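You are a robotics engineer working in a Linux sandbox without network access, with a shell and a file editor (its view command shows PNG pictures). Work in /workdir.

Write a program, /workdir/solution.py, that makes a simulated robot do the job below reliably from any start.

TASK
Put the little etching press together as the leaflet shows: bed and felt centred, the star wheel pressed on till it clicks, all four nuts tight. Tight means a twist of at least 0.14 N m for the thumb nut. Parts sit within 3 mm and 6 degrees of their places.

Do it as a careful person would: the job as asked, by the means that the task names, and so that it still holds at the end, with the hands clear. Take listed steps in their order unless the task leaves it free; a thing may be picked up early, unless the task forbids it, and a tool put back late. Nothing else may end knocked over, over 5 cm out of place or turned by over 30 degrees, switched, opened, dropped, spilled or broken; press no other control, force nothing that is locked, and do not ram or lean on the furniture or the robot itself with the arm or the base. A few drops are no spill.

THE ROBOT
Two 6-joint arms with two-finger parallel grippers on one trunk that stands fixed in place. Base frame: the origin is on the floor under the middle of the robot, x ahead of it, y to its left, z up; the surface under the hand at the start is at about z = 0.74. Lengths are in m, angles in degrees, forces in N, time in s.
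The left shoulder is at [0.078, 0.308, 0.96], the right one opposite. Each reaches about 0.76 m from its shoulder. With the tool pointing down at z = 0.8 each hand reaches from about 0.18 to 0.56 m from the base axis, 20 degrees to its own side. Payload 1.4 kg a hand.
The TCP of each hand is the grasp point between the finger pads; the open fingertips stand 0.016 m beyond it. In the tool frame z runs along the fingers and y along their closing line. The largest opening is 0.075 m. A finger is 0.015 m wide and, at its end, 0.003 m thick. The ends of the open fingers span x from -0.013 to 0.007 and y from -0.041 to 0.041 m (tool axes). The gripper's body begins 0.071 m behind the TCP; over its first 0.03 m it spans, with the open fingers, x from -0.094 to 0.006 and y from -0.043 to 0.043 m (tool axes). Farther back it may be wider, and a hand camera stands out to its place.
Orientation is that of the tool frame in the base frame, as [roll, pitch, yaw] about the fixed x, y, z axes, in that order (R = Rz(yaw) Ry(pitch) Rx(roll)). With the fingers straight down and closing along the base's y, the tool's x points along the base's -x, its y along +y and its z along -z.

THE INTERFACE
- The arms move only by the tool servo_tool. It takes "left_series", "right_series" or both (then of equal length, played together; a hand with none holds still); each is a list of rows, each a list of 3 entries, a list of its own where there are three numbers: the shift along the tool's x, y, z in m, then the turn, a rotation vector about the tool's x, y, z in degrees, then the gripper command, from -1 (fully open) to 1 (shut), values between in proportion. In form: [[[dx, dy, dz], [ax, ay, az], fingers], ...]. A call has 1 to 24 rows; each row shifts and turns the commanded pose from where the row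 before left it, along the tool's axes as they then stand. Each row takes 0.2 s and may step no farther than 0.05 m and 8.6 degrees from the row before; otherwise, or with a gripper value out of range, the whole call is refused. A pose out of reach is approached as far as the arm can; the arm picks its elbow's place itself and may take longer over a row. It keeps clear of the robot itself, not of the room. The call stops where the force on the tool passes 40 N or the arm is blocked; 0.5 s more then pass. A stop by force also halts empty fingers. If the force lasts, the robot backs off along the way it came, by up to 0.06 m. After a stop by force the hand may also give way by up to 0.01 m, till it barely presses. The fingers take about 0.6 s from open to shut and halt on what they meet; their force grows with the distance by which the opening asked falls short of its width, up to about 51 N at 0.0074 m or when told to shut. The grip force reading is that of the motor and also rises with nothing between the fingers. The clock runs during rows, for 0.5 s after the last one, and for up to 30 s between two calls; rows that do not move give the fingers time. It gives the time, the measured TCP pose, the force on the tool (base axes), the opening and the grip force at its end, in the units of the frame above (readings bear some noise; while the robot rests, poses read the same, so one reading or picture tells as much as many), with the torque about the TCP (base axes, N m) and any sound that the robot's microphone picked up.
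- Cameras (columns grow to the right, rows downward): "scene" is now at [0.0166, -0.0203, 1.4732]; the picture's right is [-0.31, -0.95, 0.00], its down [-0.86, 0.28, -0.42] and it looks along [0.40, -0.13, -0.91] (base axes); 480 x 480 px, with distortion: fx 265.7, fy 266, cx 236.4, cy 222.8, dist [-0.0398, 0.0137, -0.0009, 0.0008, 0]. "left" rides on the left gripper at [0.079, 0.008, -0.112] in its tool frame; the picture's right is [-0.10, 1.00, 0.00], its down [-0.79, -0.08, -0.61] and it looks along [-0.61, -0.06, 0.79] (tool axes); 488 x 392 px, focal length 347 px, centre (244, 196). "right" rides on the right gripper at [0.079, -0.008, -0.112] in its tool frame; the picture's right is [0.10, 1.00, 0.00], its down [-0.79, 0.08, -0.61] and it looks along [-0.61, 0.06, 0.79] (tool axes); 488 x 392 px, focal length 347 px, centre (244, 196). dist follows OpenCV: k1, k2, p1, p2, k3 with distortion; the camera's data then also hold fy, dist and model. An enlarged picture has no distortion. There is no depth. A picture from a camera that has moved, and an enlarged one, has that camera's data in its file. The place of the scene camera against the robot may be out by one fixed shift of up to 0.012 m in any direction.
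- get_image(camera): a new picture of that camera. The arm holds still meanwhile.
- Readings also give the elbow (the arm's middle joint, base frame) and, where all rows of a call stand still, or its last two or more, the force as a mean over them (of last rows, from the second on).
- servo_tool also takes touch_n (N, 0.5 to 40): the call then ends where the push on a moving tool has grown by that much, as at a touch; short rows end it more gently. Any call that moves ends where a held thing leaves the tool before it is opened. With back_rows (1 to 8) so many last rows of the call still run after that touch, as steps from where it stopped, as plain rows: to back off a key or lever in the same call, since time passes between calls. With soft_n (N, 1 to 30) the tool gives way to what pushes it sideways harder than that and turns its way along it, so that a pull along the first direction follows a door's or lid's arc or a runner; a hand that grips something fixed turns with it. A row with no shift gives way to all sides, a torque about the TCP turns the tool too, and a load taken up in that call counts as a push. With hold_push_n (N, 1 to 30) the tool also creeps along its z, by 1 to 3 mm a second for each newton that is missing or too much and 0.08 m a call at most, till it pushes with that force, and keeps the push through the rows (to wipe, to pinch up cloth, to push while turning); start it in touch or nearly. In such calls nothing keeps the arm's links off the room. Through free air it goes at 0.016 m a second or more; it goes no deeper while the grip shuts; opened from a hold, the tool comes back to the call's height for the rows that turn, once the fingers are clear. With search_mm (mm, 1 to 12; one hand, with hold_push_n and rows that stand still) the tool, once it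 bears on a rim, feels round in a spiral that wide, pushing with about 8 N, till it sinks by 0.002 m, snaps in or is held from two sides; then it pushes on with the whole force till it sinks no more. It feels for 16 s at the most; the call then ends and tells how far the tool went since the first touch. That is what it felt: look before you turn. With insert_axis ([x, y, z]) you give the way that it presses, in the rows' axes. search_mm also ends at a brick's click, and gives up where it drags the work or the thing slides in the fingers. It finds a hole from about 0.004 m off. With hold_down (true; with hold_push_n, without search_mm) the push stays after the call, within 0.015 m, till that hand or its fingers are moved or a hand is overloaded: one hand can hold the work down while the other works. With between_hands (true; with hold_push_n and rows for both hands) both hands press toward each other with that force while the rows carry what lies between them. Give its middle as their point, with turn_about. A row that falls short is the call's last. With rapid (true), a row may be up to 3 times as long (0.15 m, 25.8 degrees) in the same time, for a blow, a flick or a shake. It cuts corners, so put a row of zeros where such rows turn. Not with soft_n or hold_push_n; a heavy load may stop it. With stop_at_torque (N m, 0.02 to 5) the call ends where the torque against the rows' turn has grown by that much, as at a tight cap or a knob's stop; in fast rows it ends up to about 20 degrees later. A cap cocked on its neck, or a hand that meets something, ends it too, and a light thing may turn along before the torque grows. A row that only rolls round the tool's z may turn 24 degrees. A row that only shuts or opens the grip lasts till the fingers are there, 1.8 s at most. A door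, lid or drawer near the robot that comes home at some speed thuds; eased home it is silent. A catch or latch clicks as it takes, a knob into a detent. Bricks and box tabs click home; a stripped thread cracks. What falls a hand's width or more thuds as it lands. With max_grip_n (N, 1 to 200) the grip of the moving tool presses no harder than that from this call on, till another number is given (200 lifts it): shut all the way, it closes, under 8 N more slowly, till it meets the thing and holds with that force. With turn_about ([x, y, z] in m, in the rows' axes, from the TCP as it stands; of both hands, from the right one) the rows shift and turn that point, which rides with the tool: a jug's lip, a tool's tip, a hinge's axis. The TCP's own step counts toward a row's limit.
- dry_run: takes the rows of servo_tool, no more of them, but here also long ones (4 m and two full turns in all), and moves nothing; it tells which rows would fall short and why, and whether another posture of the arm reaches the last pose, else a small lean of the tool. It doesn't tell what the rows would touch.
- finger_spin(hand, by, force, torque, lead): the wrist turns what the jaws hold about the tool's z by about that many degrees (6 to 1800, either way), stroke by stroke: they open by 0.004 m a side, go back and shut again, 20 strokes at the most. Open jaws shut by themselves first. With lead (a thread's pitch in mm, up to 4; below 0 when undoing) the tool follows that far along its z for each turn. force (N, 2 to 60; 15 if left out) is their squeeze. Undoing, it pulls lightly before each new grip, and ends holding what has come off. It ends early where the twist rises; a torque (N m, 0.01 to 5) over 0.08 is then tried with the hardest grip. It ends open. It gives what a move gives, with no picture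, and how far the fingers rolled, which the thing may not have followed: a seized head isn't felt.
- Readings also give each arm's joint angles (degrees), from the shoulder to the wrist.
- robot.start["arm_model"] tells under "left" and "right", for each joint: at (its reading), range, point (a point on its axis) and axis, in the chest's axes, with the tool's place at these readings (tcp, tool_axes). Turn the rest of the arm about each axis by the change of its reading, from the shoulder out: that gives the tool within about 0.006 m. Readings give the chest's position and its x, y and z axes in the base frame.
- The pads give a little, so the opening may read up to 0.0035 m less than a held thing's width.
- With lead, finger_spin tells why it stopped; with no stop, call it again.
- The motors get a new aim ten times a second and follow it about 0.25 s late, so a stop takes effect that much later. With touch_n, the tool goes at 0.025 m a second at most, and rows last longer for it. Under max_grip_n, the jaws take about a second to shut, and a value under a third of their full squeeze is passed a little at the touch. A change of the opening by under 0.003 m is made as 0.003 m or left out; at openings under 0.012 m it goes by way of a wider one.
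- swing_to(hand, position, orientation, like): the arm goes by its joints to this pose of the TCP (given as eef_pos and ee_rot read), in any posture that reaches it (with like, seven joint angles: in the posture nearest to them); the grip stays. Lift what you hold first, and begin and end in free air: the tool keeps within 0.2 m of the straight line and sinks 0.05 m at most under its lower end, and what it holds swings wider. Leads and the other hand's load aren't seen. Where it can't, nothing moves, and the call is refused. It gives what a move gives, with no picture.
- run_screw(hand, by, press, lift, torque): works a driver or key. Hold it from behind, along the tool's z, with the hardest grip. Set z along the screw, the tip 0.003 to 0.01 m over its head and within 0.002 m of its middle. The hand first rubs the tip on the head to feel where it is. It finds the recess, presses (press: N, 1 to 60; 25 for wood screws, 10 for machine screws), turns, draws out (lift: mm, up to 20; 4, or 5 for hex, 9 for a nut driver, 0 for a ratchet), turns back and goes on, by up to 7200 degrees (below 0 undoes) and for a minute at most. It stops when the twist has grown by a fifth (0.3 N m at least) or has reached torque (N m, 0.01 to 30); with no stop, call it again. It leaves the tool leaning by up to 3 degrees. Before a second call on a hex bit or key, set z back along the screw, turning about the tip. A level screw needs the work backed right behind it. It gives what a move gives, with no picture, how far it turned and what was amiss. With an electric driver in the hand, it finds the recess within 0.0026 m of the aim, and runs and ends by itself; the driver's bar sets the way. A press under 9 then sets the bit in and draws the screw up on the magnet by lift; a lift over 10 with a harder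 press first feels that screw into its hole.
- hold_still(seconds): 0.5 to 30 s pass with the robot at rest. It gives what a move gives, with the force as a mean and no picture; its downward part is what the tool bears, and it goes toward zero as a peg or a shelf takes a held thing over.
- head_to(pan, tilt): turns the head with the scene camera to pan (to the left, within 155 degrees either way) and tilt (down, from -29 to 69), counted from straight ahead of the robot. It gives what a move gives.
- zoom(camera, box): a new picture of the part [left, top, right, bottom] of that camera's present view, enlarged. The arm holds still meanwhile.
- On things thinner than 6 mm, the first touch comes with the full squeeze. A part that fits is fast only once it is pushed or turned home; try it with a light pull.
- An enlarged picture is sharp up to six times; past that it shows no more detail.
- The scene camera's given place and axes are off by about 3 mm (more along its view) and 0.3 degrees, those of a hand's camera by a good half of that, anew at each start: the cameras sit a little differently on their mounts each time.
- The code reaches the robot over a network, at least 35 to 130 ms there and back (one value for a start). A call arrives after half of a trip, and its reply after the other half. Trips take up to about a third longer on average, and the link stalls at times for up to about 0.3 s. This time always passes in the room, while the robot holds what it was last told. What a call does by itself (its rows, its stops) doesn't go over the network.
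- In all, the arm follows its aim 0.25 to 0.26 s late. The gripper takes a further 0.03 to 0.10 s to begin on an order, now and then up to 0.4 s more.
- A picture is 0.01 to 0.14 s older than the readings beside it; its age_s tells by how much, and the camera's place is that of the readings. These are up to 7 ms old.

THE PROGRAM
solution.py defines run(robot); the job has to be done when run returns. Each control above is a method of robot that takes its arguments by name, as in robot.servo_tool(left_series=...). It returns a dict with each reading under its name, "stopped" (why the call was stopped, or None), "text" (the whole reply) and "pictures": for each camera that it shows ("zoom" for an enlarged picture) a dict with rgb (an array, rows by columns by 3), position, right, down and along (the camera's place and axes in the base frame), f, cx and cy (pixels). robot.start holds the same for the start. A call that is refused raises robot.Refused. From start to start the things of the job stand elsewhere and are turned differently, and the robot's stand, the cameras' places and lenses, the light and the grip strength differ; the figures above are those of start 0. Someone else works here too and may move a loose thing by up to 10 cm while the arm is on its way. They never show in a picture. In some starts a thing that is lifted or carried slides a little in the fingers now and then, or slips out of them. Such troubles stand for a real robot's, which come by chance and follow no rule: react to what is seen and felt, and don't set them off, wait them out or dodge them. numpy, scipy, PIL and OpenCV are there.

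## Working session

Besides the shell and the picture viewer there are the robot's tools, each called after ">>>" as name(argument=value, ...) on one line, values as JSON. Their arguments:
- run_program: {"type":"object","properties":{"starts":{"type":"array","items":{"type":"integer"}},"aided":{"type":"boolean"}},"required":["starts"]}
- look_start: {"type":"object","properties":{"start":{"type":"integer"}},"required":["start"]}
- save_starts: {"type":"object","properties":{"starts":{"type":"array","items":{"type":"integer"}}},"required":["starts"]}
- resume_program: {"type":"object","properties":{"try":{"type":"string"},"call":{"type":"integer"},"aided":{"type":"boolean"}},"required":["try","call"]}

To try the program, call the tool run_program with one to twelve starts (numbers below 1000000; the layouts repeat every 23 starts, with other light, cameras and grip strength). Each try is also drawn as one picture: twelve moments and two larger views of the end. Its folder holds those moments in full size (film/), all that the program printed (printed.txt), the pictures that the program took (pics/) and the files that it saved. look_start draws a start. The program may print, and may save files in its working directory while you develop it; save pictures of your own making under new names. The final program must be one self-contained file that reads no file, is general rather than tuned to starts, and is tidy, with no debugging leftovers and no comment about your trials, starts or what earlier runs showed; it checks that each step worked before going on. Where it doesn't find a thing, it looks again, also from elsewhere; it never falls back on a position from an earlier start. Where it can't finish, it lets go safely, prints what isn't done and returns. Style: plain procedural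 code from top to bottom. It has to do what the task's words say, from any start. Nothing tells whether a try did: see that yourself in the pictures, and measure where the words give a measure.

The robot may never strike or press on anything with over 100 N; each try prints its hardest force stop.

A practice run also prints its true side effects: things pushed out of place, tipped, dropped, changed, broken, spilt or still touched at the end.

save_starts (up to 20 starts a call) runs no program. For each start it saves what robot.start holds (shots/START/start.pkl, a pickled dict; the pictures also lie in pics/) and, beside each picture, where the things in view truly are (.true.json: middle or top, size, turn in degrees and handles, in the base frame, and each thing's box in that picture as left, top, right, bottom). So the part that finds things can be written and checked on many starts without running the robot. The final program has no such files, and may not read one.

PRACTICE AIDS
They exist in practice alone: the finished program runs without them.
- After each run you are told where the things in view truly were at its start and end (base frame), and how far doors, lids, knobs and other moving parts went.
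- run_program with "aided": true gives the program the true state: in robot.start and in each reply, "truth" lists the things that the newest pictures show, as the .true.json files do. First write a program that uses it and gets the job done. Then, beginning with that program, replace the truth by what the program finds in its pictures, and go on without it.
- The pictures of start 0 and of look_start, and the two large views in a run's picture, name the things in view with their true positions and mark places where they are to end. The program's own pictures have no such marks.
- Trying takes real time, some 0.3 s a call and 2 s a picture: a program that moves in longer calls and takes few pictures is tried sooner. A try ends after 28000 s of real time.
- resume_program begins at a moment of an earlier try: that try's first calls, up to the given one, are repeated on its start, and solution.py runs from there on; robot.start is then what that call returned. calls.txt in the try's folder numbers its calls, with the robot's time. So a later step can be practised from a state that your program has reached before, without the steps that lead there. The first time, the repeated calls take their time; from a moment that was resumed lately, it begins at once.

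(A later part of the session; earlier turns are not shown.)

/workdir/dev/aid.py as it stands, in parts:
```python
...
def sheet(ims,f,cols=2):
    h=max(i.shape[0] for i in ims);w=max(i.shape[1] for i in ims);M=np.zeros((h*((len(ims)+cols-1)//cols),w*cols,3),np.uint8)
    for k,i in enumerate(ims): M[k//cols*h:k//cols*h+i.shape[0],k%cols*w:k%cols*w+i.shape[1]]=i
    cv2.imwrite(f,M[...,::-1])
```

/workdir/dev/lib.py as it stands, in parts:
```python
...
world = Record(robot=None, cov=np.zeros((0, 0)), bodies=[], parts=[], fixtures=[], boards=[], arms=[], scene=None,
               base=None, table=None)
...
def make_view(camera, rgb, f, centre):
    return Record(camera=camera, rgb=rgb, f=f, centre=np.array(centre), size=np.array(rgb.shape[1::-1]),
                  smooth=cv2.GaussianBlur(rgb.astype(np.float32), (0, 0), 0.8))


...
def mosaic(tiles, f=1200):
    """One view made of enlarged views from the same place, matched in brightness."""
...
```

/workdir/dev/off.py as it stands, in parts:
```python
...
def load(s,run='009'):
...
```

```bash
cd /workdir; cat src/55_find.py
```

```text
# ---------------------------------------------------------------- finding things

# Colours as the logarithms of red over green and of blue over green, with the table's colour as the anchor.
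TINTS = dict(green=[(-0.14, -0.14), (-0.14, -0.25)], wood=[(0.15, -0.25), (0.22, -0.33)],
             blue=[(-0.25, 0.3), (-0.15, 0.2)], red=[(1.1, -0.15), (0.85, -0.1)], brown=[(0.47, -0.22)],
             brass=[(0.26, -0.62), (0.4, -0.9), (0.05, -0.55)], grey=[(0, 0.03), (0.03, -0.04)])
TINT_NAMES = list(TINTS) + ['white', 'black']
LOOKS = dict(base='blue', cheek='blue brass', bed='brown', bridge='red', felt='white', guide='white grey',
             drive='grey white', top='black grey', wheel='black grey white red', block='brass', nut='brass')

# The ways that a part may lie: a turn about x, then about y.
RESTS = dict(base=[(0, 0)], cheek=[(0, 0), (90, 0), (0, 90), (180, 0)], bed=[(0, 0), (90, 0)], felt=[(0, 0)],
             wheel=[(0, 0)], drive=[(0, 0)], top=[(0, 0), (90, 0)], guide=[(0, 0)], bridge=[(0, 0), (90, 0)],
             block=[(0, 0), (180, 0), (90, 0), (0, 90)], nut=[(0, 0), (90, 15)])


def rests(kind):
    return [turn(X, a) @ turn(Y, b) for a, b in RESTS[kind]]


def tints(view):
    """The name (as an index) of each pixel's colour."""
    light = np.log(view.smooth + 4)
    colour = np.stack([light[..., 0] - light[..., 1], light[..., 2] - light[..., 1], light.mean(2)], -1)
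    greenish = (colour[..., 0] < -0.07) & (colour[..., 1] < -0.04)
    if greenish.mean() > 0.03:
        colour -= np.median(colour[greenish], axis=0) - [-0.14, -0.14, 0]
    else:
        colour[..., 2] -= np.median(colour[..., 2])
    index = np.argmin([np.min([(colour[..., 0] - a) ** 2 + (colour[..., 1] - b) ** 2 for a, b in samples], axis=0)
                       for samples in TINTS.values()], axis=0)
    name = TINT_NAMES.index
    index[(index == name('grey')) & (colour[..., 2] > 0.2)] = name('white')
    index[(index == name('grey')) & (colour[..., 2] < -0.5)] = name('black')
    index[(index == name('wood')) & (view.smooth[..., 1] > 228)] = name('brass')
    return index


def tinted(view, names):
    if not hasattr(view, 'tints'):
        view.tints = tints(view)
    return np.isin(view.tints, [TINT_NAMES.index(name) for name in names.split()]).astype(np.uint8)


def on_plane(view, uv, height):
    """The points at a height that pixels show."""
    C = where(view.camera)
    rays = np.c_[(np.atleast_2d(uv) - view.centre) / view.f, np.ones(len(np.atleast_2d(uv)))] @ C[:3, :3].T
    return spot(C) + rays * (height - C[2, 3]) / np.minimum(rays[:, 2:], -0.05)


def ground(points):
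    """The height of the table or board under each point."""
    height = np.full(points.shape[:-1], TABLE)
    for board in world.boards:
        local = apply(inverse(where(board)), points)
        height[(np.abs(local[..., :2]) < board.shape.high[:2]).all(-1)] = TABLE + BOARD
    return height


def inside_table(points):
    """How far points are inside the table's rim."""
    return -(points[..., :2] @ world.table[:, :2].T + world.table[:, 2]).max(-1)


def grounded(shape, T):
    """The pose T let down (or lifted) until the shape touches the table or a board."""
    points = apply(T, shape.probes)
    return shift(-(points[..., 2] - ground(points)).min(-1)[..., None] * Z) @ T


def silhouette(solids, T, view, low=(0, 0), size=None, scale=1.0):
    """The mask of convex solids at T in a view, or in a scaled cut of it."""
    mask = np.zeros((view.size if size is None else size)[::-1], np.uint8)
    M = inverse(where(view.camera)) @ T
    for corners in solids:
        uv = ((pixels(view, apply(M, corners)) - low) * scale - 0.5).clip(-4000, 8000)
        cv2.fillConvexPoly(mask, cv2.convexHull((uv * 8).astype(np.int32)), 1, shift=3)
    return mask


def blobs(mask, least):
    """The boxes (corner, size) and areas of the mask's patches of at least so many pixels."""
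    count, labels, stats, _ = cv2.connectedComponentsWithStats(mask)
    return [(stats[i, :2], stats[i, 2:4], labels == i) for i in range(1, count) if stats[i, 4] >= least]


def guesses(kind, view, mask, corner, size):
    """Ratings and poses in which a part's outline matches the mask within a box: a few for each way to lie."""
    shape = SHAPES[kind]
    middle = (shape.low + shape.high) / 2
    ways = rests(kind) + [turn(X, a) for a in (25, 50) if kind == 'nut']
    yaws = turn(Z, np.arange(0, 360, 10))
    poses = np.concatenate([yaws @ way for way in ways]) @ shift(-middle)
    for _ in range(2):
        centres = spot(poses, middle)
        places = on_plane(view, np.tile(corner + size / 2, (len(poses), 1)), np.maximum(centres[:, 2:], TABLE))
        poses = grounded(shape, shift(places - centres) @ poses)
    uv = pixels(view, apply(inverse(where(view.camera)) @ poses, shape.corners))
    half = np.abs(uv - corner - size / 2).max() + 6
    scale = min(1.0, 36 / half)
    low, span = corner + size / 2 - half, np.full(2, int(2 * half * scale))
    pad = np.ceil(np.maximum(size - 0.7 * np.ptp(uv, axis=1).min(0), 12) * scale / 2).astype(int)
    cut = cv2.warpAffine(cv2.blur(mask.astype(np.float32), (int(1 / scale) | 1,) * 2),
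                         np.c_[np.eye(2) * scale, pad - (low - 0.5) * scale - 0.5], tuple((span + 2 * pad).tolist()))
    chosen = []
    for group in poses.reshape(len(ways), -1, 4, 4):
        rated = []
        for T in group:
            inside = silhouette(shape.solids, T, view, low, span, scale).astype(np.float32)
            band = cv2.dilate(inside, np.ones((5, 5))) - inside
            match = cv2.matchTemplate(cut, inside / (inside.sum() + 1) - 0.8 * band / (band.sum() + 1), cv2.TM_CCORR)
            _, rating, _, at = cv2.minMaxLoc(match)
            there = on_plane(view, corner + size / 2 + (at - pad) / scale, spot(T, middle)[2])[0]
            rated.append((rating, shift(there - spot(T, middle)) @ T))
        kept = []
        for rating, T in sorted(rated, key=lambda pair: -pair[0])[:16]:
            if len(kept) < 3 and not any(alike(kind, T, B, 6, 14) for _, B in kept):
                kept.append((rating, grounded(shape, T)))
        chosen += kept
    chosen.sort(key=lambda pair: -pair[0])
    return [pair for pair in chosen if pair[0] > max(0.3, chosen[0][0] - 0.2)]


def twins(kind, A, B):
    """The poses that look the same as A; round parts are spun to come as near as they can to B."""
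    if kind in ('guide', 'top', 'drive', 'nut'):
        axis, flip = (Z, X) if kind == 'nut' else (Y, Z)
        flips = np.array([A] if kind == 'drive' else [A, A @ turn(flip, 180)])
        spins = flips[:, None] @ turn(axis, np.arange(0, 360, 30 if kind == 'nut' else 2))
        fits = (spins[..., :3, :3] * B[:3, :3]).sum((-1, -2))
        return spins[np.arange(len(flips)), fits.argmax(1)]
    turns = turn(Z, [0, 90, 180, 270] if kind == 'wheel' else [0, 180])
    if kind in ('bed', 'felt', 'bridge'):
        turns = np.concatenate([turns, turns @ turn(X, 180)])
    return A @ turns


def nearest_twin(kind, A, B):
    options = twins(kind, A, B)
    return options[(options[:, :3, :3] * B[:3, :3]).sum((1, 2)).argmax()]


def alike(kind, A, B, mm, degrees):
    miss = between(nearest_twin(kind, A, B), B)
    return norm(miss[:3]) < mm and norm(miss[3:]) < degrees


def colour_share(part, T, view):
    """How much of the visible outline of a part at T has the part's colours."""
    uv = pixels(view, apply(inverse(where(view.camera)) @ T, part.shape.corners))
    low, high = uv.min(0).clip(0, view.size - 1).astype(int), uv.max(0).clip(1, view.size).astype(int)
    size = np.maximum(high - low, 1)
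    inside = silhouette(part.shape.solids, T, view, low, size)
    for shape, B, _ in screens(part)[len(world.boards):]:
        if not in_sight(apply(T, part.shape.probes), spot(where(view.camera)), [(shape, B, 1.0)]).all():
            inside &= 1 - silhouette(shape.solids, B, view, low, size)
    mask = tinted(view, LOOKS[part.kind])[low[1]:low[1] + size[1], low[0]:low[0] + size[0]]
    return (mask & inside).sum() / (inside.sum() + 1)


def lying(kind, T):
    """The nearest pose in which a part lies flat, and how many degrees that is away."""
    if kind in ('guide', 'top', 'drive') and abs(T[2, 1]) < 0.7:
        ups = [T[:3, :3].T @ unit(Z - T[:3, 1] * T[2, 1])]
    else:
        ups = [A[:3, :3].T @ Z for rest in rests(kind) for A in twins(kind, rest, T)]
    tilt = min((swing(T[:3, :3] @ up, Z) for up in ups), key=norm)
    return grounded(SHAPES[kind], nudge(T, np.r_[0, 0, 0, tilt])), norm(tilt)


def identify(part, view, poses):
    """The best fit of a part from these poses; it lies flat unless a tilt fits clearly better."""
    best = Record(quality=0.0)
    things = screens(part)
    raised_by = SLEEPER / 2 * (part.kind in ('bed', 'felt', 'bridge'))
    for flat in (True, False):
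        for T in [T for T in poses if not flat or lying(part.kind, T)[1] < 1][:8 if part.shape.radius < 45 else 3]:
            depth = np.r_[unit(spot(T) - spot(where(view.camera))), 0, 0, 0]
            H = depth @ sway(view.camera, spot(T))
            sigmas = six((2, 1 + raised_by), (0.5, 5)) if flat else six((2, 3), (12, 6))
            cov = np.outer(depth, depth) * (H @ world.cov @ H) + np.diag(sigmas ** 2)
            found = fit(part.shape, shift(raised_by * Z) @ T, cov, view, things, 2)
            if found.score and found.score > best.quality:
                share = min(1, colour_share(part, found.T, view) / 0.8)
                found.quality, found.flat = (found.score - 0.04 * (not flat)) * np.sqrt(share), flat
                best = max(best, found, key=lambda f: f.quality)
        if best.quality > 0.76:
            break
    return best


def register(part, view, found):
    """Take a part to lie where it was found."""
    eye, T = spot(where(view.camera)), found.T
    raised_by = SLEEPER / 2 * (part.kind in ('bed', 'felt', 'bridge'))
    for _ in range(2):
        resting = lying(part.kind, T)[0] if found.flat else grounded(part.shape, T)
        way = spot(T) - eye
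        T = shift(way * (resting[2, 3] + raised_by - T[2, 3]) / way[2]) @ T
    restart(part, T, six(2, 1.5))
    part.found = True
    again = try_fit(part, view)
    restart(part, T, six((30, 0.3 + raised_by if found.flat else 3), 10))
    if again.score:
        learn(part, view, again)
    if found.flat:
        assume(part, lying(part.kind, part.T)[0], six(1e3, (0.3, 1e3)))


def unexplained(view, names):
    """The pixels of these colours that no known thing accounts for."""
    mask = tinted(view, names)
    known = [(part.shape.solids, where(part)) for part in world.parts if part.found]
    for solids, T in known + [([thing.footprint], np.eye(4)) for thing in world.fixtures]:
        if (apply(inverse(where(view.camera)) @ T, np.concatenate(solids))[:, 2] > 10).all():
            mask &= 1 - cv2.dilate(silhouette(solids, T, view), np.ones((3, 3), np.uint8))
    return mask


def leads(view, kinds):
    """For each patch of the colours of these kinds and each kind, the guesses; the most promising come first."""
    mask = unexplained(view, LOOKS[kinds[0]])
    square = np.ones((3, 3), np.uint8)
    result = []
    for corner, size, patch in blobs(cv2.morphologyEx(cv2.morphologyEx(mask, cv2.MORPH_CLOSE, square),
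                                                      cv2.MORPH_OPEN, square), 60):
        place = on_plane(view, corner + size / 2, TABLE + 10)[0]
        per_mm = view.f / norm(place - spot(where(view.camera)))
        for kind in kinds:
            extent = np.sort(SHAPES[kind].high - SHAPES[kind].low) * per_mm
            big_enough = patch.sum() > (0.08 if kind == 'wheel' else 0.2) * extent[1:].prod()
            if big_enough and size.max() < extent[2] * 3 + 60 * per_mm and inside_table(place) > -12:
                result.append((kind, guesses(kind, view, mask, corner, size)))
    return sorted((lead for lead in result if lead[1]), key=lambda lead: -lead[1][0][0])


def search(view, parts, least=0.58):
    """Find as many as possible of these parts in a view."""
    for colours in dict.fromkeys(LOOKS.values()):
        wanted = [part for part in parts if not part.found and LOOKS[part.kind] == colours]
        while wanted:
            examples, finds = {part.kind: part for part in wanted}, []
            for kind, rated in leads(view, list(examples)):
                if len(examples) > 1 or sum(found.quality > 0.7 for _, found in finds) < len(wanted):
                    finds.append((kind, identify(examples[kind], view, [T for _, T in rated])))
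            for kind, found in sorted(finds, key=lambda pair: -pair[1].quality):
                free = [part for part in wanted if part.kind == kind and not part.found]
                if free and found.quality > least and not any(
                        part.found and norm(spot(where(part)) - spot(found.T)) < 14 for part in wanted):
                    register(free[0], view, found)
                    free[0].quality = found.quality
            wanted = [part for part in wanted if not part.found] if any(part.found for part in wanted) else []


def mosaic(tiles, f=1200):
    """One view made of enlarged views from the same place, matched in brightness."""
    spans = np.array([[-tile.centre * f / tile.f, (tile.size - tile.centre) * f / tile.f] for tile in tiles])
    low = np.floor(spans[:, 0].min(0))
    rgb = np.zeros((*np.ceil(spans[:, 1].max(0) - low).astype(int)[::-1], 3), np.uint8)
    for tile, (a, b) in zip(tiles, spans - low):
        i, j = np.ceil(a + 2).astype(int), np.floor(b - 2).astype(int)
        M = np.c_[np.eye(2) * f / tile.f, a - i + 0.5 * f / tile.f - 0.5]
        new = cv2.warpAffine(tile.rgb, M, tuple((j - i).tolist()), flags=cv2.INTER_CUBIC).astype(np.float32)
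        old = rgb[i[1]:j[1], i[0]:j[0]]
        shared = (old.min(2) > 20) & (old.max(2) < 240) & (new.max(2) < 240)
        gain = np.median(old[shared] / np.maximum(new[shared], 1)) if shared.sum() > 200 else 1
        old[:] = (new * gain).clip(0, 255)
    return make_view(tiles[0].camera, rgb, f, -low)


def panorama(points):
    """A sharp view from the head of all the area that the points span."""
    camera = world.scene
    uv = plain_pixels(camera, points).clip(0, camera.size - 1)
    cells = np.unique(((uv - uv.min(0)) // 88).astype(int), axis=0) * 88 + uv.min(0)
    cells = cells[np.argsort(norm(cells + 44 - uv.mean(0)))]
    return mosaic([zoom(camera, corner - 4, corner + 92) for corner in cells])


def hull_on_plane(view, patch, height):
    contour = max(cv2.findContours(patch.astype(np.uint8), cv2.RETR_EXTERNAL, cv2.CHAIN_APPROX_NONE)[0], key=len)
    corners = cv2.approxPolyDP(cv2.convexHull(contour), 1.5, True)[:, 0] + 0.5
    return on_plane(view, corners, height)[:, :2]


def map_table(view):
    """Find the table's rim and the boards on it."""
    green = cv2.morphologyEx(tinted(view, 'green'), cv2.MORPH_OPEN, np.ones((7, 7), np.uint8))
    top = max((patch for _, _, patch in blobs(green, 1)), key=np.sum)
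    world.table = ConvexHull(hull_on_plane(view, top, TABLE)).equations
    wood = cv2.morphologyEx(tinted(view, 'wood'), cv2.MORPH_OPEN, np.ones((7, 7), np.uint8))
    for corner, size, patch in blobs(wood, 20000):
        centre, sides, yaw = cv2.minAreaRect(hull_on_plane(view, patch, TABLE + BOARD).astype(np.float32))
        if inside_table(np.array(centre)) > min(sides) / 2 > 40:
            a, b = np.array(sides) / 2
            shape = make_shape([box(-a, a, -b, b, 0, BOARD)], 3)
            board = add_body(shift([*centre, TABLE]) @ turn(Z, yaw), six(0.01, 0.01), shape=shape, found=True)
            world.boards.append(board)


def map_clutter(view, names, least):
    """Take all large things of these colours that stand on the table, and are no parts, as obstacles."""
    mask = cv2.morphologyEx(unexplained(view, names), cv2.MORPH_OPEN, np.ones((7, 7), np.uint8))
    for corner, size, patch in blobs(mask, 1500):
        rim = hull_on_plane(view, patch, TABLE)
        area = cv2.contourArea(rim.astype(np.float32))
        if area > least and inside_table(rim.mean(0)) > 0 and inside_table(rim).max() > 60:
            shape = make_shape([prism(rim, TABLE, TABLE + min(0.6 * np.sqrt(area), 250))], 50)
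            world.fixtures.append(Record(shape=shape, T=np.eye(4), on=None, footprint=np.c_[rim, TABLE + 0 * rim[:, 0]]))
```

```bash
cd /workdir; cat src/60_motion.py; cat build.py; ls dev; cat dev/aid.py dev/off.py dev/det.py dev/x_capture.py
```

```text
# ---------------------------------------------------------------- room to move

TRUNK = make_shape([box(-80, 70, -420, 420, 700, 900), rod([0, 0, 900], [0, 0, 1500], 55)]
                   + [rod([60, 300 * s, 860], [60, 300 * s, 1010], 72) for s in SIGNS], 50)


def other(arm):
    return world.arms[arm is world.arms[0]]


def obstacles(arm, without=()):
    """The shapes and poses of all that an arm has to keep clear of, but for the table."""
    bodies = [part for part in world.parts if part.found and part.on is not arm] + world.boards + world.fixtures
    things = [(body.shape, where(body)) for body in bodies if body not in without]
    second = other(arm)
    things += [(gripper_shape(round(second.opening)), second.tool)] + limbs(second, true_joints(second))
    return things + [(TRUNK, np.eye(4))]


def apart(shape, poses, second, T, most):
    """How far a shape at each of the poses is from a second shape at T, up to most."""
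    result = np.full(len(poses), float(most))
    M = inverse(T) @ poses
    centres = spot(M, (shape.low + shape.high) / 2)
    outside = np.maximum(second.low - centres, centres - second.high).clip(0)
    near = np.flatnonzero(norm(outside) < norm(shape.high - shape.low) / 2 + most)
    for batch in np.array_split(near, len(near) // 200 + 1) if len(near) else ():
        result[batch] = np.minimum(gap(second, apply(M[batch], shape.corners), most).min(1),
                                   gap(shape, apply(inverse(M[batch]), second.probes), most).min(1))
    return result


def clearance(shape, poses, things, most=15):
    """How far a shape at each of the poses is from the table and from the things, up to most."""
    result = np.minimum(apply(poses, shape.corners)[..., 2].min(1) - TABLE, most)
    for second, T in things:
        alive = np.flatnonzero(result > -3)
        result[alive] = np.minimum(result[alive], apart(shape, poses[alive], second, T, most))
    return result


def leeway(arm, tools):
    """How many degrees the joints keep from their ends at these poses of the tool."""
    u = solve(arm, tools)
    straight = u[..., 2] - STRAIGHT - 4
    u = u - joint_error(arm, u)
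    return np.minimum(np.minimum(u - LOWEST, HIGHEST - u).min(-1), np.minimum(straight, u[..., 2] - STRAIGHT - 4))


def room_along(arm, joints, most=25):
    """The clearance of the gripper, of what it holds and of the wrist at each of the joint angles."""
    tools, things = forward(arm, joints), obstacles(arm)
    room = clearance(gripper_shape(round(max(arm.opening, opening_of(arm.fingers)))), tools, things, most)
    if arm.load:
        room = np.minimum(room, clearance(arm.load.shape, tools @ arm.load.T, things, most))
    for shape, poses in limbs(arm, joints)[1:]:
        room = np.minimum(room, clearance(shape, poses, things[-5:-1], most))
    return room


def joint_line(arm, a, b):
    """Joint angles from a to b in steps that each fit a row."""
    travel = norm(np.diff(spot(forward(arm, np.linspace(a, b, 7))), axis=0)).max() * 6
    count = int(max(travel / 22, np.abs(b - a)[[0, 4, 5]].sum() / 7.5, np.abs(b - a).max() / 7.5)) + 1
    return np.linspace(a, b, count + 1)[1:]


def raised(arm, tool, height):
    """Joint angles for about this pose but higher up, leaning outward and drawn in as far as that needs."""
    out = unit((spot(tool) - SHOULDER * [1, arm.side, 1]) * [1, 1, 0])
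    options = np.array([nudge(tool, np.r_[height * Z - back * out, np.cross(out, Z) * lean])
                        for back, lean in sorted(itertools.product((0, 15, 30, 60, 90), (0, 6, 12, 20, 30)), key=sum)])
    good = np.flatnonzero(leeway(arm, options) > 3)
    return solve(arm, options[good[0]]) if len(good) else None


def route(arm, goal):
    """Joint angles along a free way from where the arm is to a pose of the tool."""
    start, end = true_joints(arm), solve(arm, goal)
    wanted = min(22.0, max(6.0, 0.4 * norm(spot(goal) - spot(arm.tool))))
    at_ends = room_along(arm, np.array([start, end])) - 0.5

    def shortfall(vias):
        stops = [start] + [via for via in vias if via is not None] + [end]
        joints = np.concatenate([joint_line(arm, a, b) for a, b in zip(stops, stops[1:])])
        tips = spot(forward(arm, joints))
        needed = np.minimum(wanted, np.minimum(at_ends[0] + 0.3 * norm(tips - spot(arm.tool)),
                                               at_ends[1] + 0.3 * norm(tips - spot(goal))))
        room = room_along(arm, joints)
        return (needed - room).max() + 100 * (room.min() < min(1, at_ends.min())), joints

    top = max(spot(arm.tool)[2], spot(goal)[2])
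    plans = [[]] + [[raised(arm, T, up + level * (top - spot(T)[2])) for T in (arm.tool, goal)]
                    for up, level in ((30, 0), (30, 1), (70, 1), (120, 1), (170, 1))]
    dice = np.random.default_rng(0)
    for _ in range(30):
        ups = [raised(arm, T, dice.uniform(20, 170)) for T in (arm.tool, goal)]
        middle = (start + end) / 2 + dice.normal(size=6) * [12, 12, 12, 12, 12, 20] - [0, 20, 0, 0, 0, 0]
        plans.append([ups[0], middle.clip(LOWEST + 8, HIGHEST - 8), ups[1]])
    best = (np.inf, None)
    for vias in plans:
        best = min(best, shortfall(vias), key=lambda tried: tried[0])
        if best[0] <= 0:
            break
    if best[0] > 10:
        raise Trouble(f'no free way for the {arm.name} arm')
    return best[1]


# ---------------------------------------------------------------- moving

def opening_of(fingers):
    return (1 - fingers) / 2 * WIDEST


def note_reply(reply):
    for arm in world.arms:
        note_joints(arm, solve(arm, tool_reading(reply, arm)))
        arm.opening = reply[arm.name + '_opening'] * 1000
        arm.force = np.array(reply.get(arm.name + '_mean force', reply[arm.name + '_force']))
    return reply


def row_between(A, B, fingers):
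    step = between(np.eye(4), inverse(A) @ B)
    return [(step[:3] / 1000).tolist(), step[3:].tolist(), float(fingers)]


def servo(aims, **options):
    """Send arms (aims holds pairs of an arm and poses, as the robot reads them) on; say if they were stopped."""
    for first in range(0, len(aims[0][1]), 24):
        paths = [(arm, [arm.aim] + list(poses[first:first + 24])) for arm, poses in aims]
        series = {arm.name + '_series': [row_between(A, B, arm.fingers) for A, B in zip(path, path[1:])]
                  for arm, path in paths}
        reply = world.robot.servo_tool(**series, **options)
        stopped = reply['stopped'] or ('fell short' if 'short' in reply['text'] else None)
        for arm, path in paths:
            if not stopped and len(path) > 5:
                for u in solve(arm, np.array(path[1:-3])) + arm.read - solve(arm, arm.aim):
                    note_joints(arm, u)
            arm.aim = tool_reading(reply, arm) if stopped or 'hold_push_n' in options else path[-1]
        world.reply = note_reply(reply)
        if stopped:
            return stopped
    return None


def aims_for(arm, joints):
    """The poses to send so that the joints truly come to these angles."""
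    play = np.clip(arm.play + (joints[-1] - joints[max(0, len(joints) - 4)]) / PLAY, -1, 1) if len(joints) > 1 else \
        np.clip(arm.play + (joints[-1] - true_joints(arm)) / PLAY, -1, 1)
    return forward(arm, joints - joint_error(arm, joints, play))


def in_rows(arm, poses):
    """The poses with as many in between as the size of a row calls for."""
    result = [arm.aim]
    for T in poses:
        A, step = result[-1], between(result[-1], T)
        count = int(max(norm(step[:3]) / 45, norm(step[3:]) / 8.4)) + 1
        result += list(nudge(A, step * np.arange(1, count + 1)[:, None] / count))
    return result[1:]


def travel(arm, goal):
    """Bring the tool to a pose by a free way."""
    for _ in range(3):
        poses = in_rows(arm, aims_for(arm, route(arm, goal)))
        stopped = servo([(arm, poses + poses[-1:])])
        if not stopped:
            arm.aim = nudge(arm.aim, 0.3 * between(arm.aim, forward(arm, arm.read)))
            return
    raise Trouble(f'the {arm.name} arm was held up: {stopped}')


def line_of(arm, goal, step):
    """The poses to send for a straight move to goal; they keep the present lead of the aim over the arm."""
    way = between(arm.tool, goal)
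    count = int(max(norm(way[:3]) / step, norm(way[3:]) / min(step, 6))) + 1
    joints = solve(arm, nudge(arm.tool, way * np.arange(1, count + 1)[:, None] / count))
    return in_rows(arm, nudge(aims_for(arm, joints), between(forward(arm, arm.read), arm.aim)))


def slide(arm, goal, step=10.0, **options):
    """Move the tool straight to a pose, by so many mm a row; say if it was stopped."""
    poses = line_of(arm, goal, step)
    return servo([(arm, poses + poses[-1:])], **options)


def steer(arm, goal, within=0.6, tries=4):
    """Make small moves until the tool is at a pose, as far as the joint readings can tell."""
    for _ in range(tries):
        miss = between(arm.tool, goal)
        if norm(miss[:3]) < within and norm(miss[3:]) < 2 * within:
            break
        slide(arm, goal)


def set_fingers(arm, opening, **options):
    arm.fingers = float(np.clip(1 - 2 * opening / WIDEST, -1, 1))
    return servo([(arm, [arm.aim])], **options)


def pointing(heading, pitch=0.0):
    """The tool pointing down with its camera behind it, then leaning ahead by pitch and turned to a heading."""
    return turn(Z, heading) @ turn(Y, 180 - pitch)


def park(arm):
    """Take an arm out of the way, to its own side."""
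    goal = shift([200, 500 * arm.side, 1010]) @ pointing(40 * arm.side, 10)
    if norm(spot(arm.tool) - spot(goal)) > 30:
        travel(arm, goal)
import sys,glob,re
src=''.join(open(f).read() for f in sorted(glob.glob('/workdir/src/*.py')))
open('/workdir/dev/lib.py','w').write(src)
if len(sys.argv)>1:
    src+='\n\nimport sys;sys.path.insert(0,"/workdir/dev")\n'+open('/workdir/dev/aid.py').read()+'\n'+open(sys.argv[1]).read()
open('/workdir/solution.py','w').write(src)
print(len(src.split('\n')),'lines')
__pycache__
aid.py
basic.py
cal1.py
cal2.py
cal3.py
cal4.py
cal5.py
col.py
col2.py
det.py
det2.py
geo1.py
geo2.py
kin0.py
lib.py
off.py
t.py
vis0.py
x_capture.py
import pickle,time,os
np.set_printoptions(precision=2,suppress=True,linewidth=200)
NAMES={'press base':'base','side cheek':'cheek','guide roller':'guide','long drive roller':'drive','star wheel':'wheel','press bed':'bed','press felt':'felt','black top roller':'top','pressure block':'block','bridge bar':'bridge','thumb nut':'nut'}
def draw(view,shape,T,things=(),k=1.0,img=None,col=(255,0,255)):
    if img is None: img=cv2.resize(view.rgb,None,fx=k,fy=k,interpolation=cv2.INTER_CUBIC)
    for u,v in edge_samples(shape,T,view,where(view.camera),things).uv*k-0.5: cv2.circle(img,(int(u*16),int(v*16)),8,col,-1,cv2.LINE_AA,4)
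    return img
def sheet(ims,f,cols=2):
    h=max(i.shape[0] for i in ims);w=max(i.shape[1] for i in ims);M=np.zeros((h*((len(ims)+cols-1)//cols),w*cols,3),np.uint8)
    for k,i in enumerate(ims): M[k//cols*h:k//cols*h+i.shape[0],k%cols*w:k%cols*w+i.shape[1]]=i
    cv2.imwrite(f,M[...,::-1])
from lib import *
exec(open('/workdir/dev/aid.py').read())
import lib
def reset():
    world.cov=np.zeros((0,0))
    for k in ('bodies','parts','fixtures','boards','arms'): setattr(world,k,[])
    world.base=None
def load(s,run='009'):
    st,tiles,truth,reply,wide=pickle.load(open(f'/workdir/runs/{run}_start{s}/cap.pkl','rb'))
    reset()
    class R: start=st
    wake(R);note_reply(reply)
    T={}
    for tl in truth:
        for t in tl or []: T[(t['name'],tuple(t['centre']))]=t
    return tiles,list(T.values()),wide
def mosaic(tiles,f=1200):
    spans=np.array([[(np.array(c)-[t['cx'],t['cy']])/t['f']*f for c in ([0,0],t['rgb'].shape[1::-1])] for t in tiles])
    low=np.floor(spans[:,0].min(0));size=np.ceil(spans[:,1].max(0)-low).astype(int)
    rgb=np.zeros((size[1],size[0],3),np.uint8)
    for t,(a,b) in zip(tiles,spans-low):
        k=f/t['f'];i,j=np.ceil(a+2).astype(int),np.floor(b-2).astype(int)
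        M=np.array([[k,0,0],[0,k,0]]);M[:,2]=a-i+0.5*k-0.5
        rgb[i[1]:j[1],i[0]:j[0]]=cv2.warpAffine(t['rgb'],M,tuple(map(int,j-i)),flags=cv2.INTER_CUBIC,borderMode=cv2.BORDER_REPLICATE)
    return make_view(world.scene,rgb,f,-low)
if __name__=='__main__':
    ims=[]
    for s in (3,16):
        tiles,truth,wide=load(s);v=mosaic(tiles);print(v.size,[round(t['f']) for t in tiles],[t['name'] for t in truth]);ims.append(cv2.resize(v.rgb,None,fx=.65,fy=.65,interpolation=cv2.INTER_AREA))
    sheet(ims,'/tmp/a.png',1)
from off import *
from col import truth_pose
import sys,lib
ims=[]
for s in map(int,sys.argv[1:]):
    tiles,truth,wide=load(s);v=lib.mosaic([make_view(world.scene,t['rgb'],t['f'],(t['cx'],t['cy'])) for t in tiles])
    t0=time.time();map_table(v)
    print(s,[(spot(b.T),b.shape.high*2) for b in world.boards],time.time()-t0)
    for kind in LOOKS:
        for _ in SEATS.get(kind,[0]): world.parts.append(add_body(np.eye(4),six(1,1),kind=kind,shape=SHAPES[kind],found=False,quality=0))
    search(v,world.parts[:3]);map_clutter(v,'white grey black',25000);search(v,world.parts);map_clutter(v,'blue red brown brass grey white black',5000);print([(f.shape.low.round(),f.shape.high.round()) for f in world.fixtures]);print(' time',time.time()-t0, between(world.scene.given,world.scene.T))
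    img=v.rgb.copy();o=[]
    for p in world.parts:
        if not p.found: o.append(p.kind+' MISSING');continue
        c=spot(p.T,(p.shape.low+p.shape.high)/2);tt=min([t for t in truth if NAMES[t['name']]==p.kind],key=lambda t:norm(np.array(t['centre'])*1000-c))
        d=c-np.array(tt['centre'])*1000;tilt=angle_between(p.T[:3,2],Z)
        o.append(f"{p.kind} {p.quality:.2f} "+(f"{d.round()} t{tilt:.0f}/{tt['tilt']}" if norm(d)<25 else '?'))
        draw(v,p.shape,p.T,img=img)
    print('  ',' | '.join(o))
    uv=pixels(v,apply(inverse(where(v.camera)),np.array([spot(p.T) for p in world.parts if p.found])));a=(uv.min(0)-110).clip(0).astype(int);b=(uv.max(0)+90).astype(int)
    ims.append(img[a[1]:b[1],a[0]:b[0]])
sheet(ims,'/tmp/a.png',1)
def run(robot):
    wake(robot)
    for arm in world.arms:
        park(arm)
    cam=world.scene
    pts=np.array([[x,y,z] for x in (220,850) for y in (-680,0,640) for z in (740,860)],float)
    uv=plain_pixels(cam,pts);lo,hi=uv.min(0).clip(0,480),uv.max(0).clip(0,480);print(lo,hi)
    out=[];truth=[]
    for u in np.arange(lo[0],hi[0],88):
        for v in np.arange(lo[1],hi[1],88):
            g=np.array([[x,y,z] for x in range(220,851,30) for y in range(-680,641,30) for z in (740,860)],float)
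            q=plain_pixels(cam,g)
            if not ((q>[u,v])&(q<[u+88,v+88])).all(1).any(): continue
            a=np.minimum([u,v],480-96.)
            r=robot.zoom(camera='scene',box=[*a,*(a+96)]);out.append(r['pictures']['zoom']);truth.append(r.get('truth'))
    st=dict(robot.start);
    pickle.dump((st,out,truth,world.reply,robot.get_image(camera='scene')),open('cap.pkl','wb'));print(len(out))
```

View /workdir/start0/pics/000_scene.png

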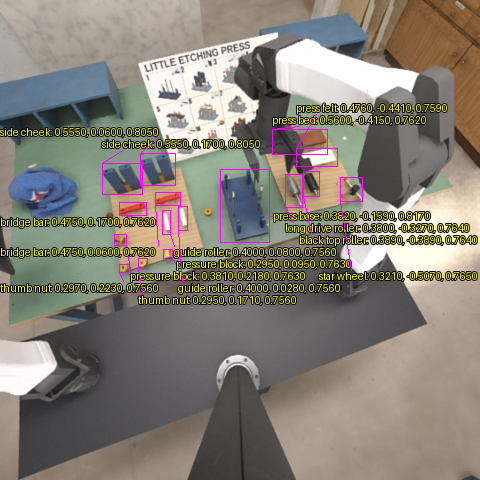

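```bash
cd /workdir; python3 build.py; cd dev; cat col.py | head -40; python3 - <<'E'
from off import *
import lib
ims=[]
for s in (12,10,3,0):
    tiles,truth,wide=load(s);v=lib.mosaic([make_view(world.scene,t['rgb'],t['f'],(t['cx'],t['cy'])) for t in tiles])
    ims.append(cv2.resize(v.rgb,None,fx=.42,fy=.42,interpolation=cv2.INTER_AREA))
sheet(ims,'/tmp/a.png',2)
E
ls /workdir/runs
```

```text
1284 lines
from off import *
def truth_pose(t):
    k=NAMES[t['name']];c=np.array(t['centre'])*1000;R=turn(Z,t['yaw'])
    if k in('guide','top','drive'): return shift(c)@R@shift([0,11.5*(k=='drive'),0])
    return shift(c)@R@shift(-(SHAPES[k].low+SHAPES[k].high)/2)
def mask_of(shape,T,view,which=None):
    m=np.zeros(view.rgb.shape[:2],np.uint8);M=inverse(where(view.camera))@T
    for i,s in enumerate(shape.solids):
        if which is None or i in which: cv2.fillConvexPoly(m,cv2.convexHull((pixels(view,apply(M,s))*8-4).astype(np.int32)),1,shift=3)
    return m
if __name__=='__main__':
  stats={}
  for s in (0,3,7,10,12,13,14,16):
    tiles,truth,wide=load(s);v=mosaic(tiles);out=[]
    for t in truth:
        k=NAMES[t['name']]
        if t['tilt'] not in (0,90) or (t['tilt']==90 and k not in('guide','top','drive')): print(s,k,t['tilt'],t['centre']);continue
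        T=truth_pose(t);p=add_body(T,six(0.7,(0.2,0.7)),kind=k,shape=SHAPES[k],found=True);world.parts.append(p)
    for p in world.parts: ok=sight(p,v,0.4);out.append((p.kind,round(p.last.score,2)))
    print(s,out,between(world.scene.given,world.scene.T))
    L=np.log(v.smooth+4);F=np.stack([L[...,0]-L[...,1],L[...,2]-L[...,1],L.mean(2)],-1)
    b=where([p for p in world.parts if p.kind=='cheek'][0])
    def patch(P):
        u,w=pixels(v,apply(inverse(where(v.camera)),np.array([P],float)))[0].astype(int);return F[w-12:w+12,u-12:u+12].reshape(-1,3)
    c=spot(b);tb=np.median(patch([c[0]-120,c[1]-400,740]),0);print('table',tb,'wood',np.median(patch([c[0]-35,c[1]-50,749]),0))
    for p in world.parts:
        for name,which in {'wheel':[('hub',[0]),('ball',[2,4,6,8])],'base':[('base',[0])],'cheek':[('cheek',[1,2])]}.get(p.kind,[(p.kind,[0] if p.kind in('guide','top','drive') else None)]):
            m=cv2.erode(mask_of(p.shape,where(p),v,which),np.ones((3,3)))>0;stats.setdefault(name,[]).append(F[m][::max(1,m.sum()//300)]-tb)
    stats.setdefault('wood',[]).append(np.concatenate([patch([c[0]-d,c[1]-50,749]) for d in (25,35,45)])-tb)
    stats.setdefault('table',[]).append(np.concatenate([patch([c[0]-d,c[1]+y,740]) for d in (0,100,250) for y in (-420,150,-800)])-tb)
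  for k,a in stats.items():
    a=np.concatenate(a);print(k,*[np.percentile(a[:,i],[3,20,50,80,97]) for i in range(3)])
002_start1
003_start0
004_start0
005_start0
006_start0
006_start11
006_start7
007_start19
007_start5
008_start0
009_start0
009_start10
009_start12
009_start13
009_start14
009_start16
009_start3
009_start7
```

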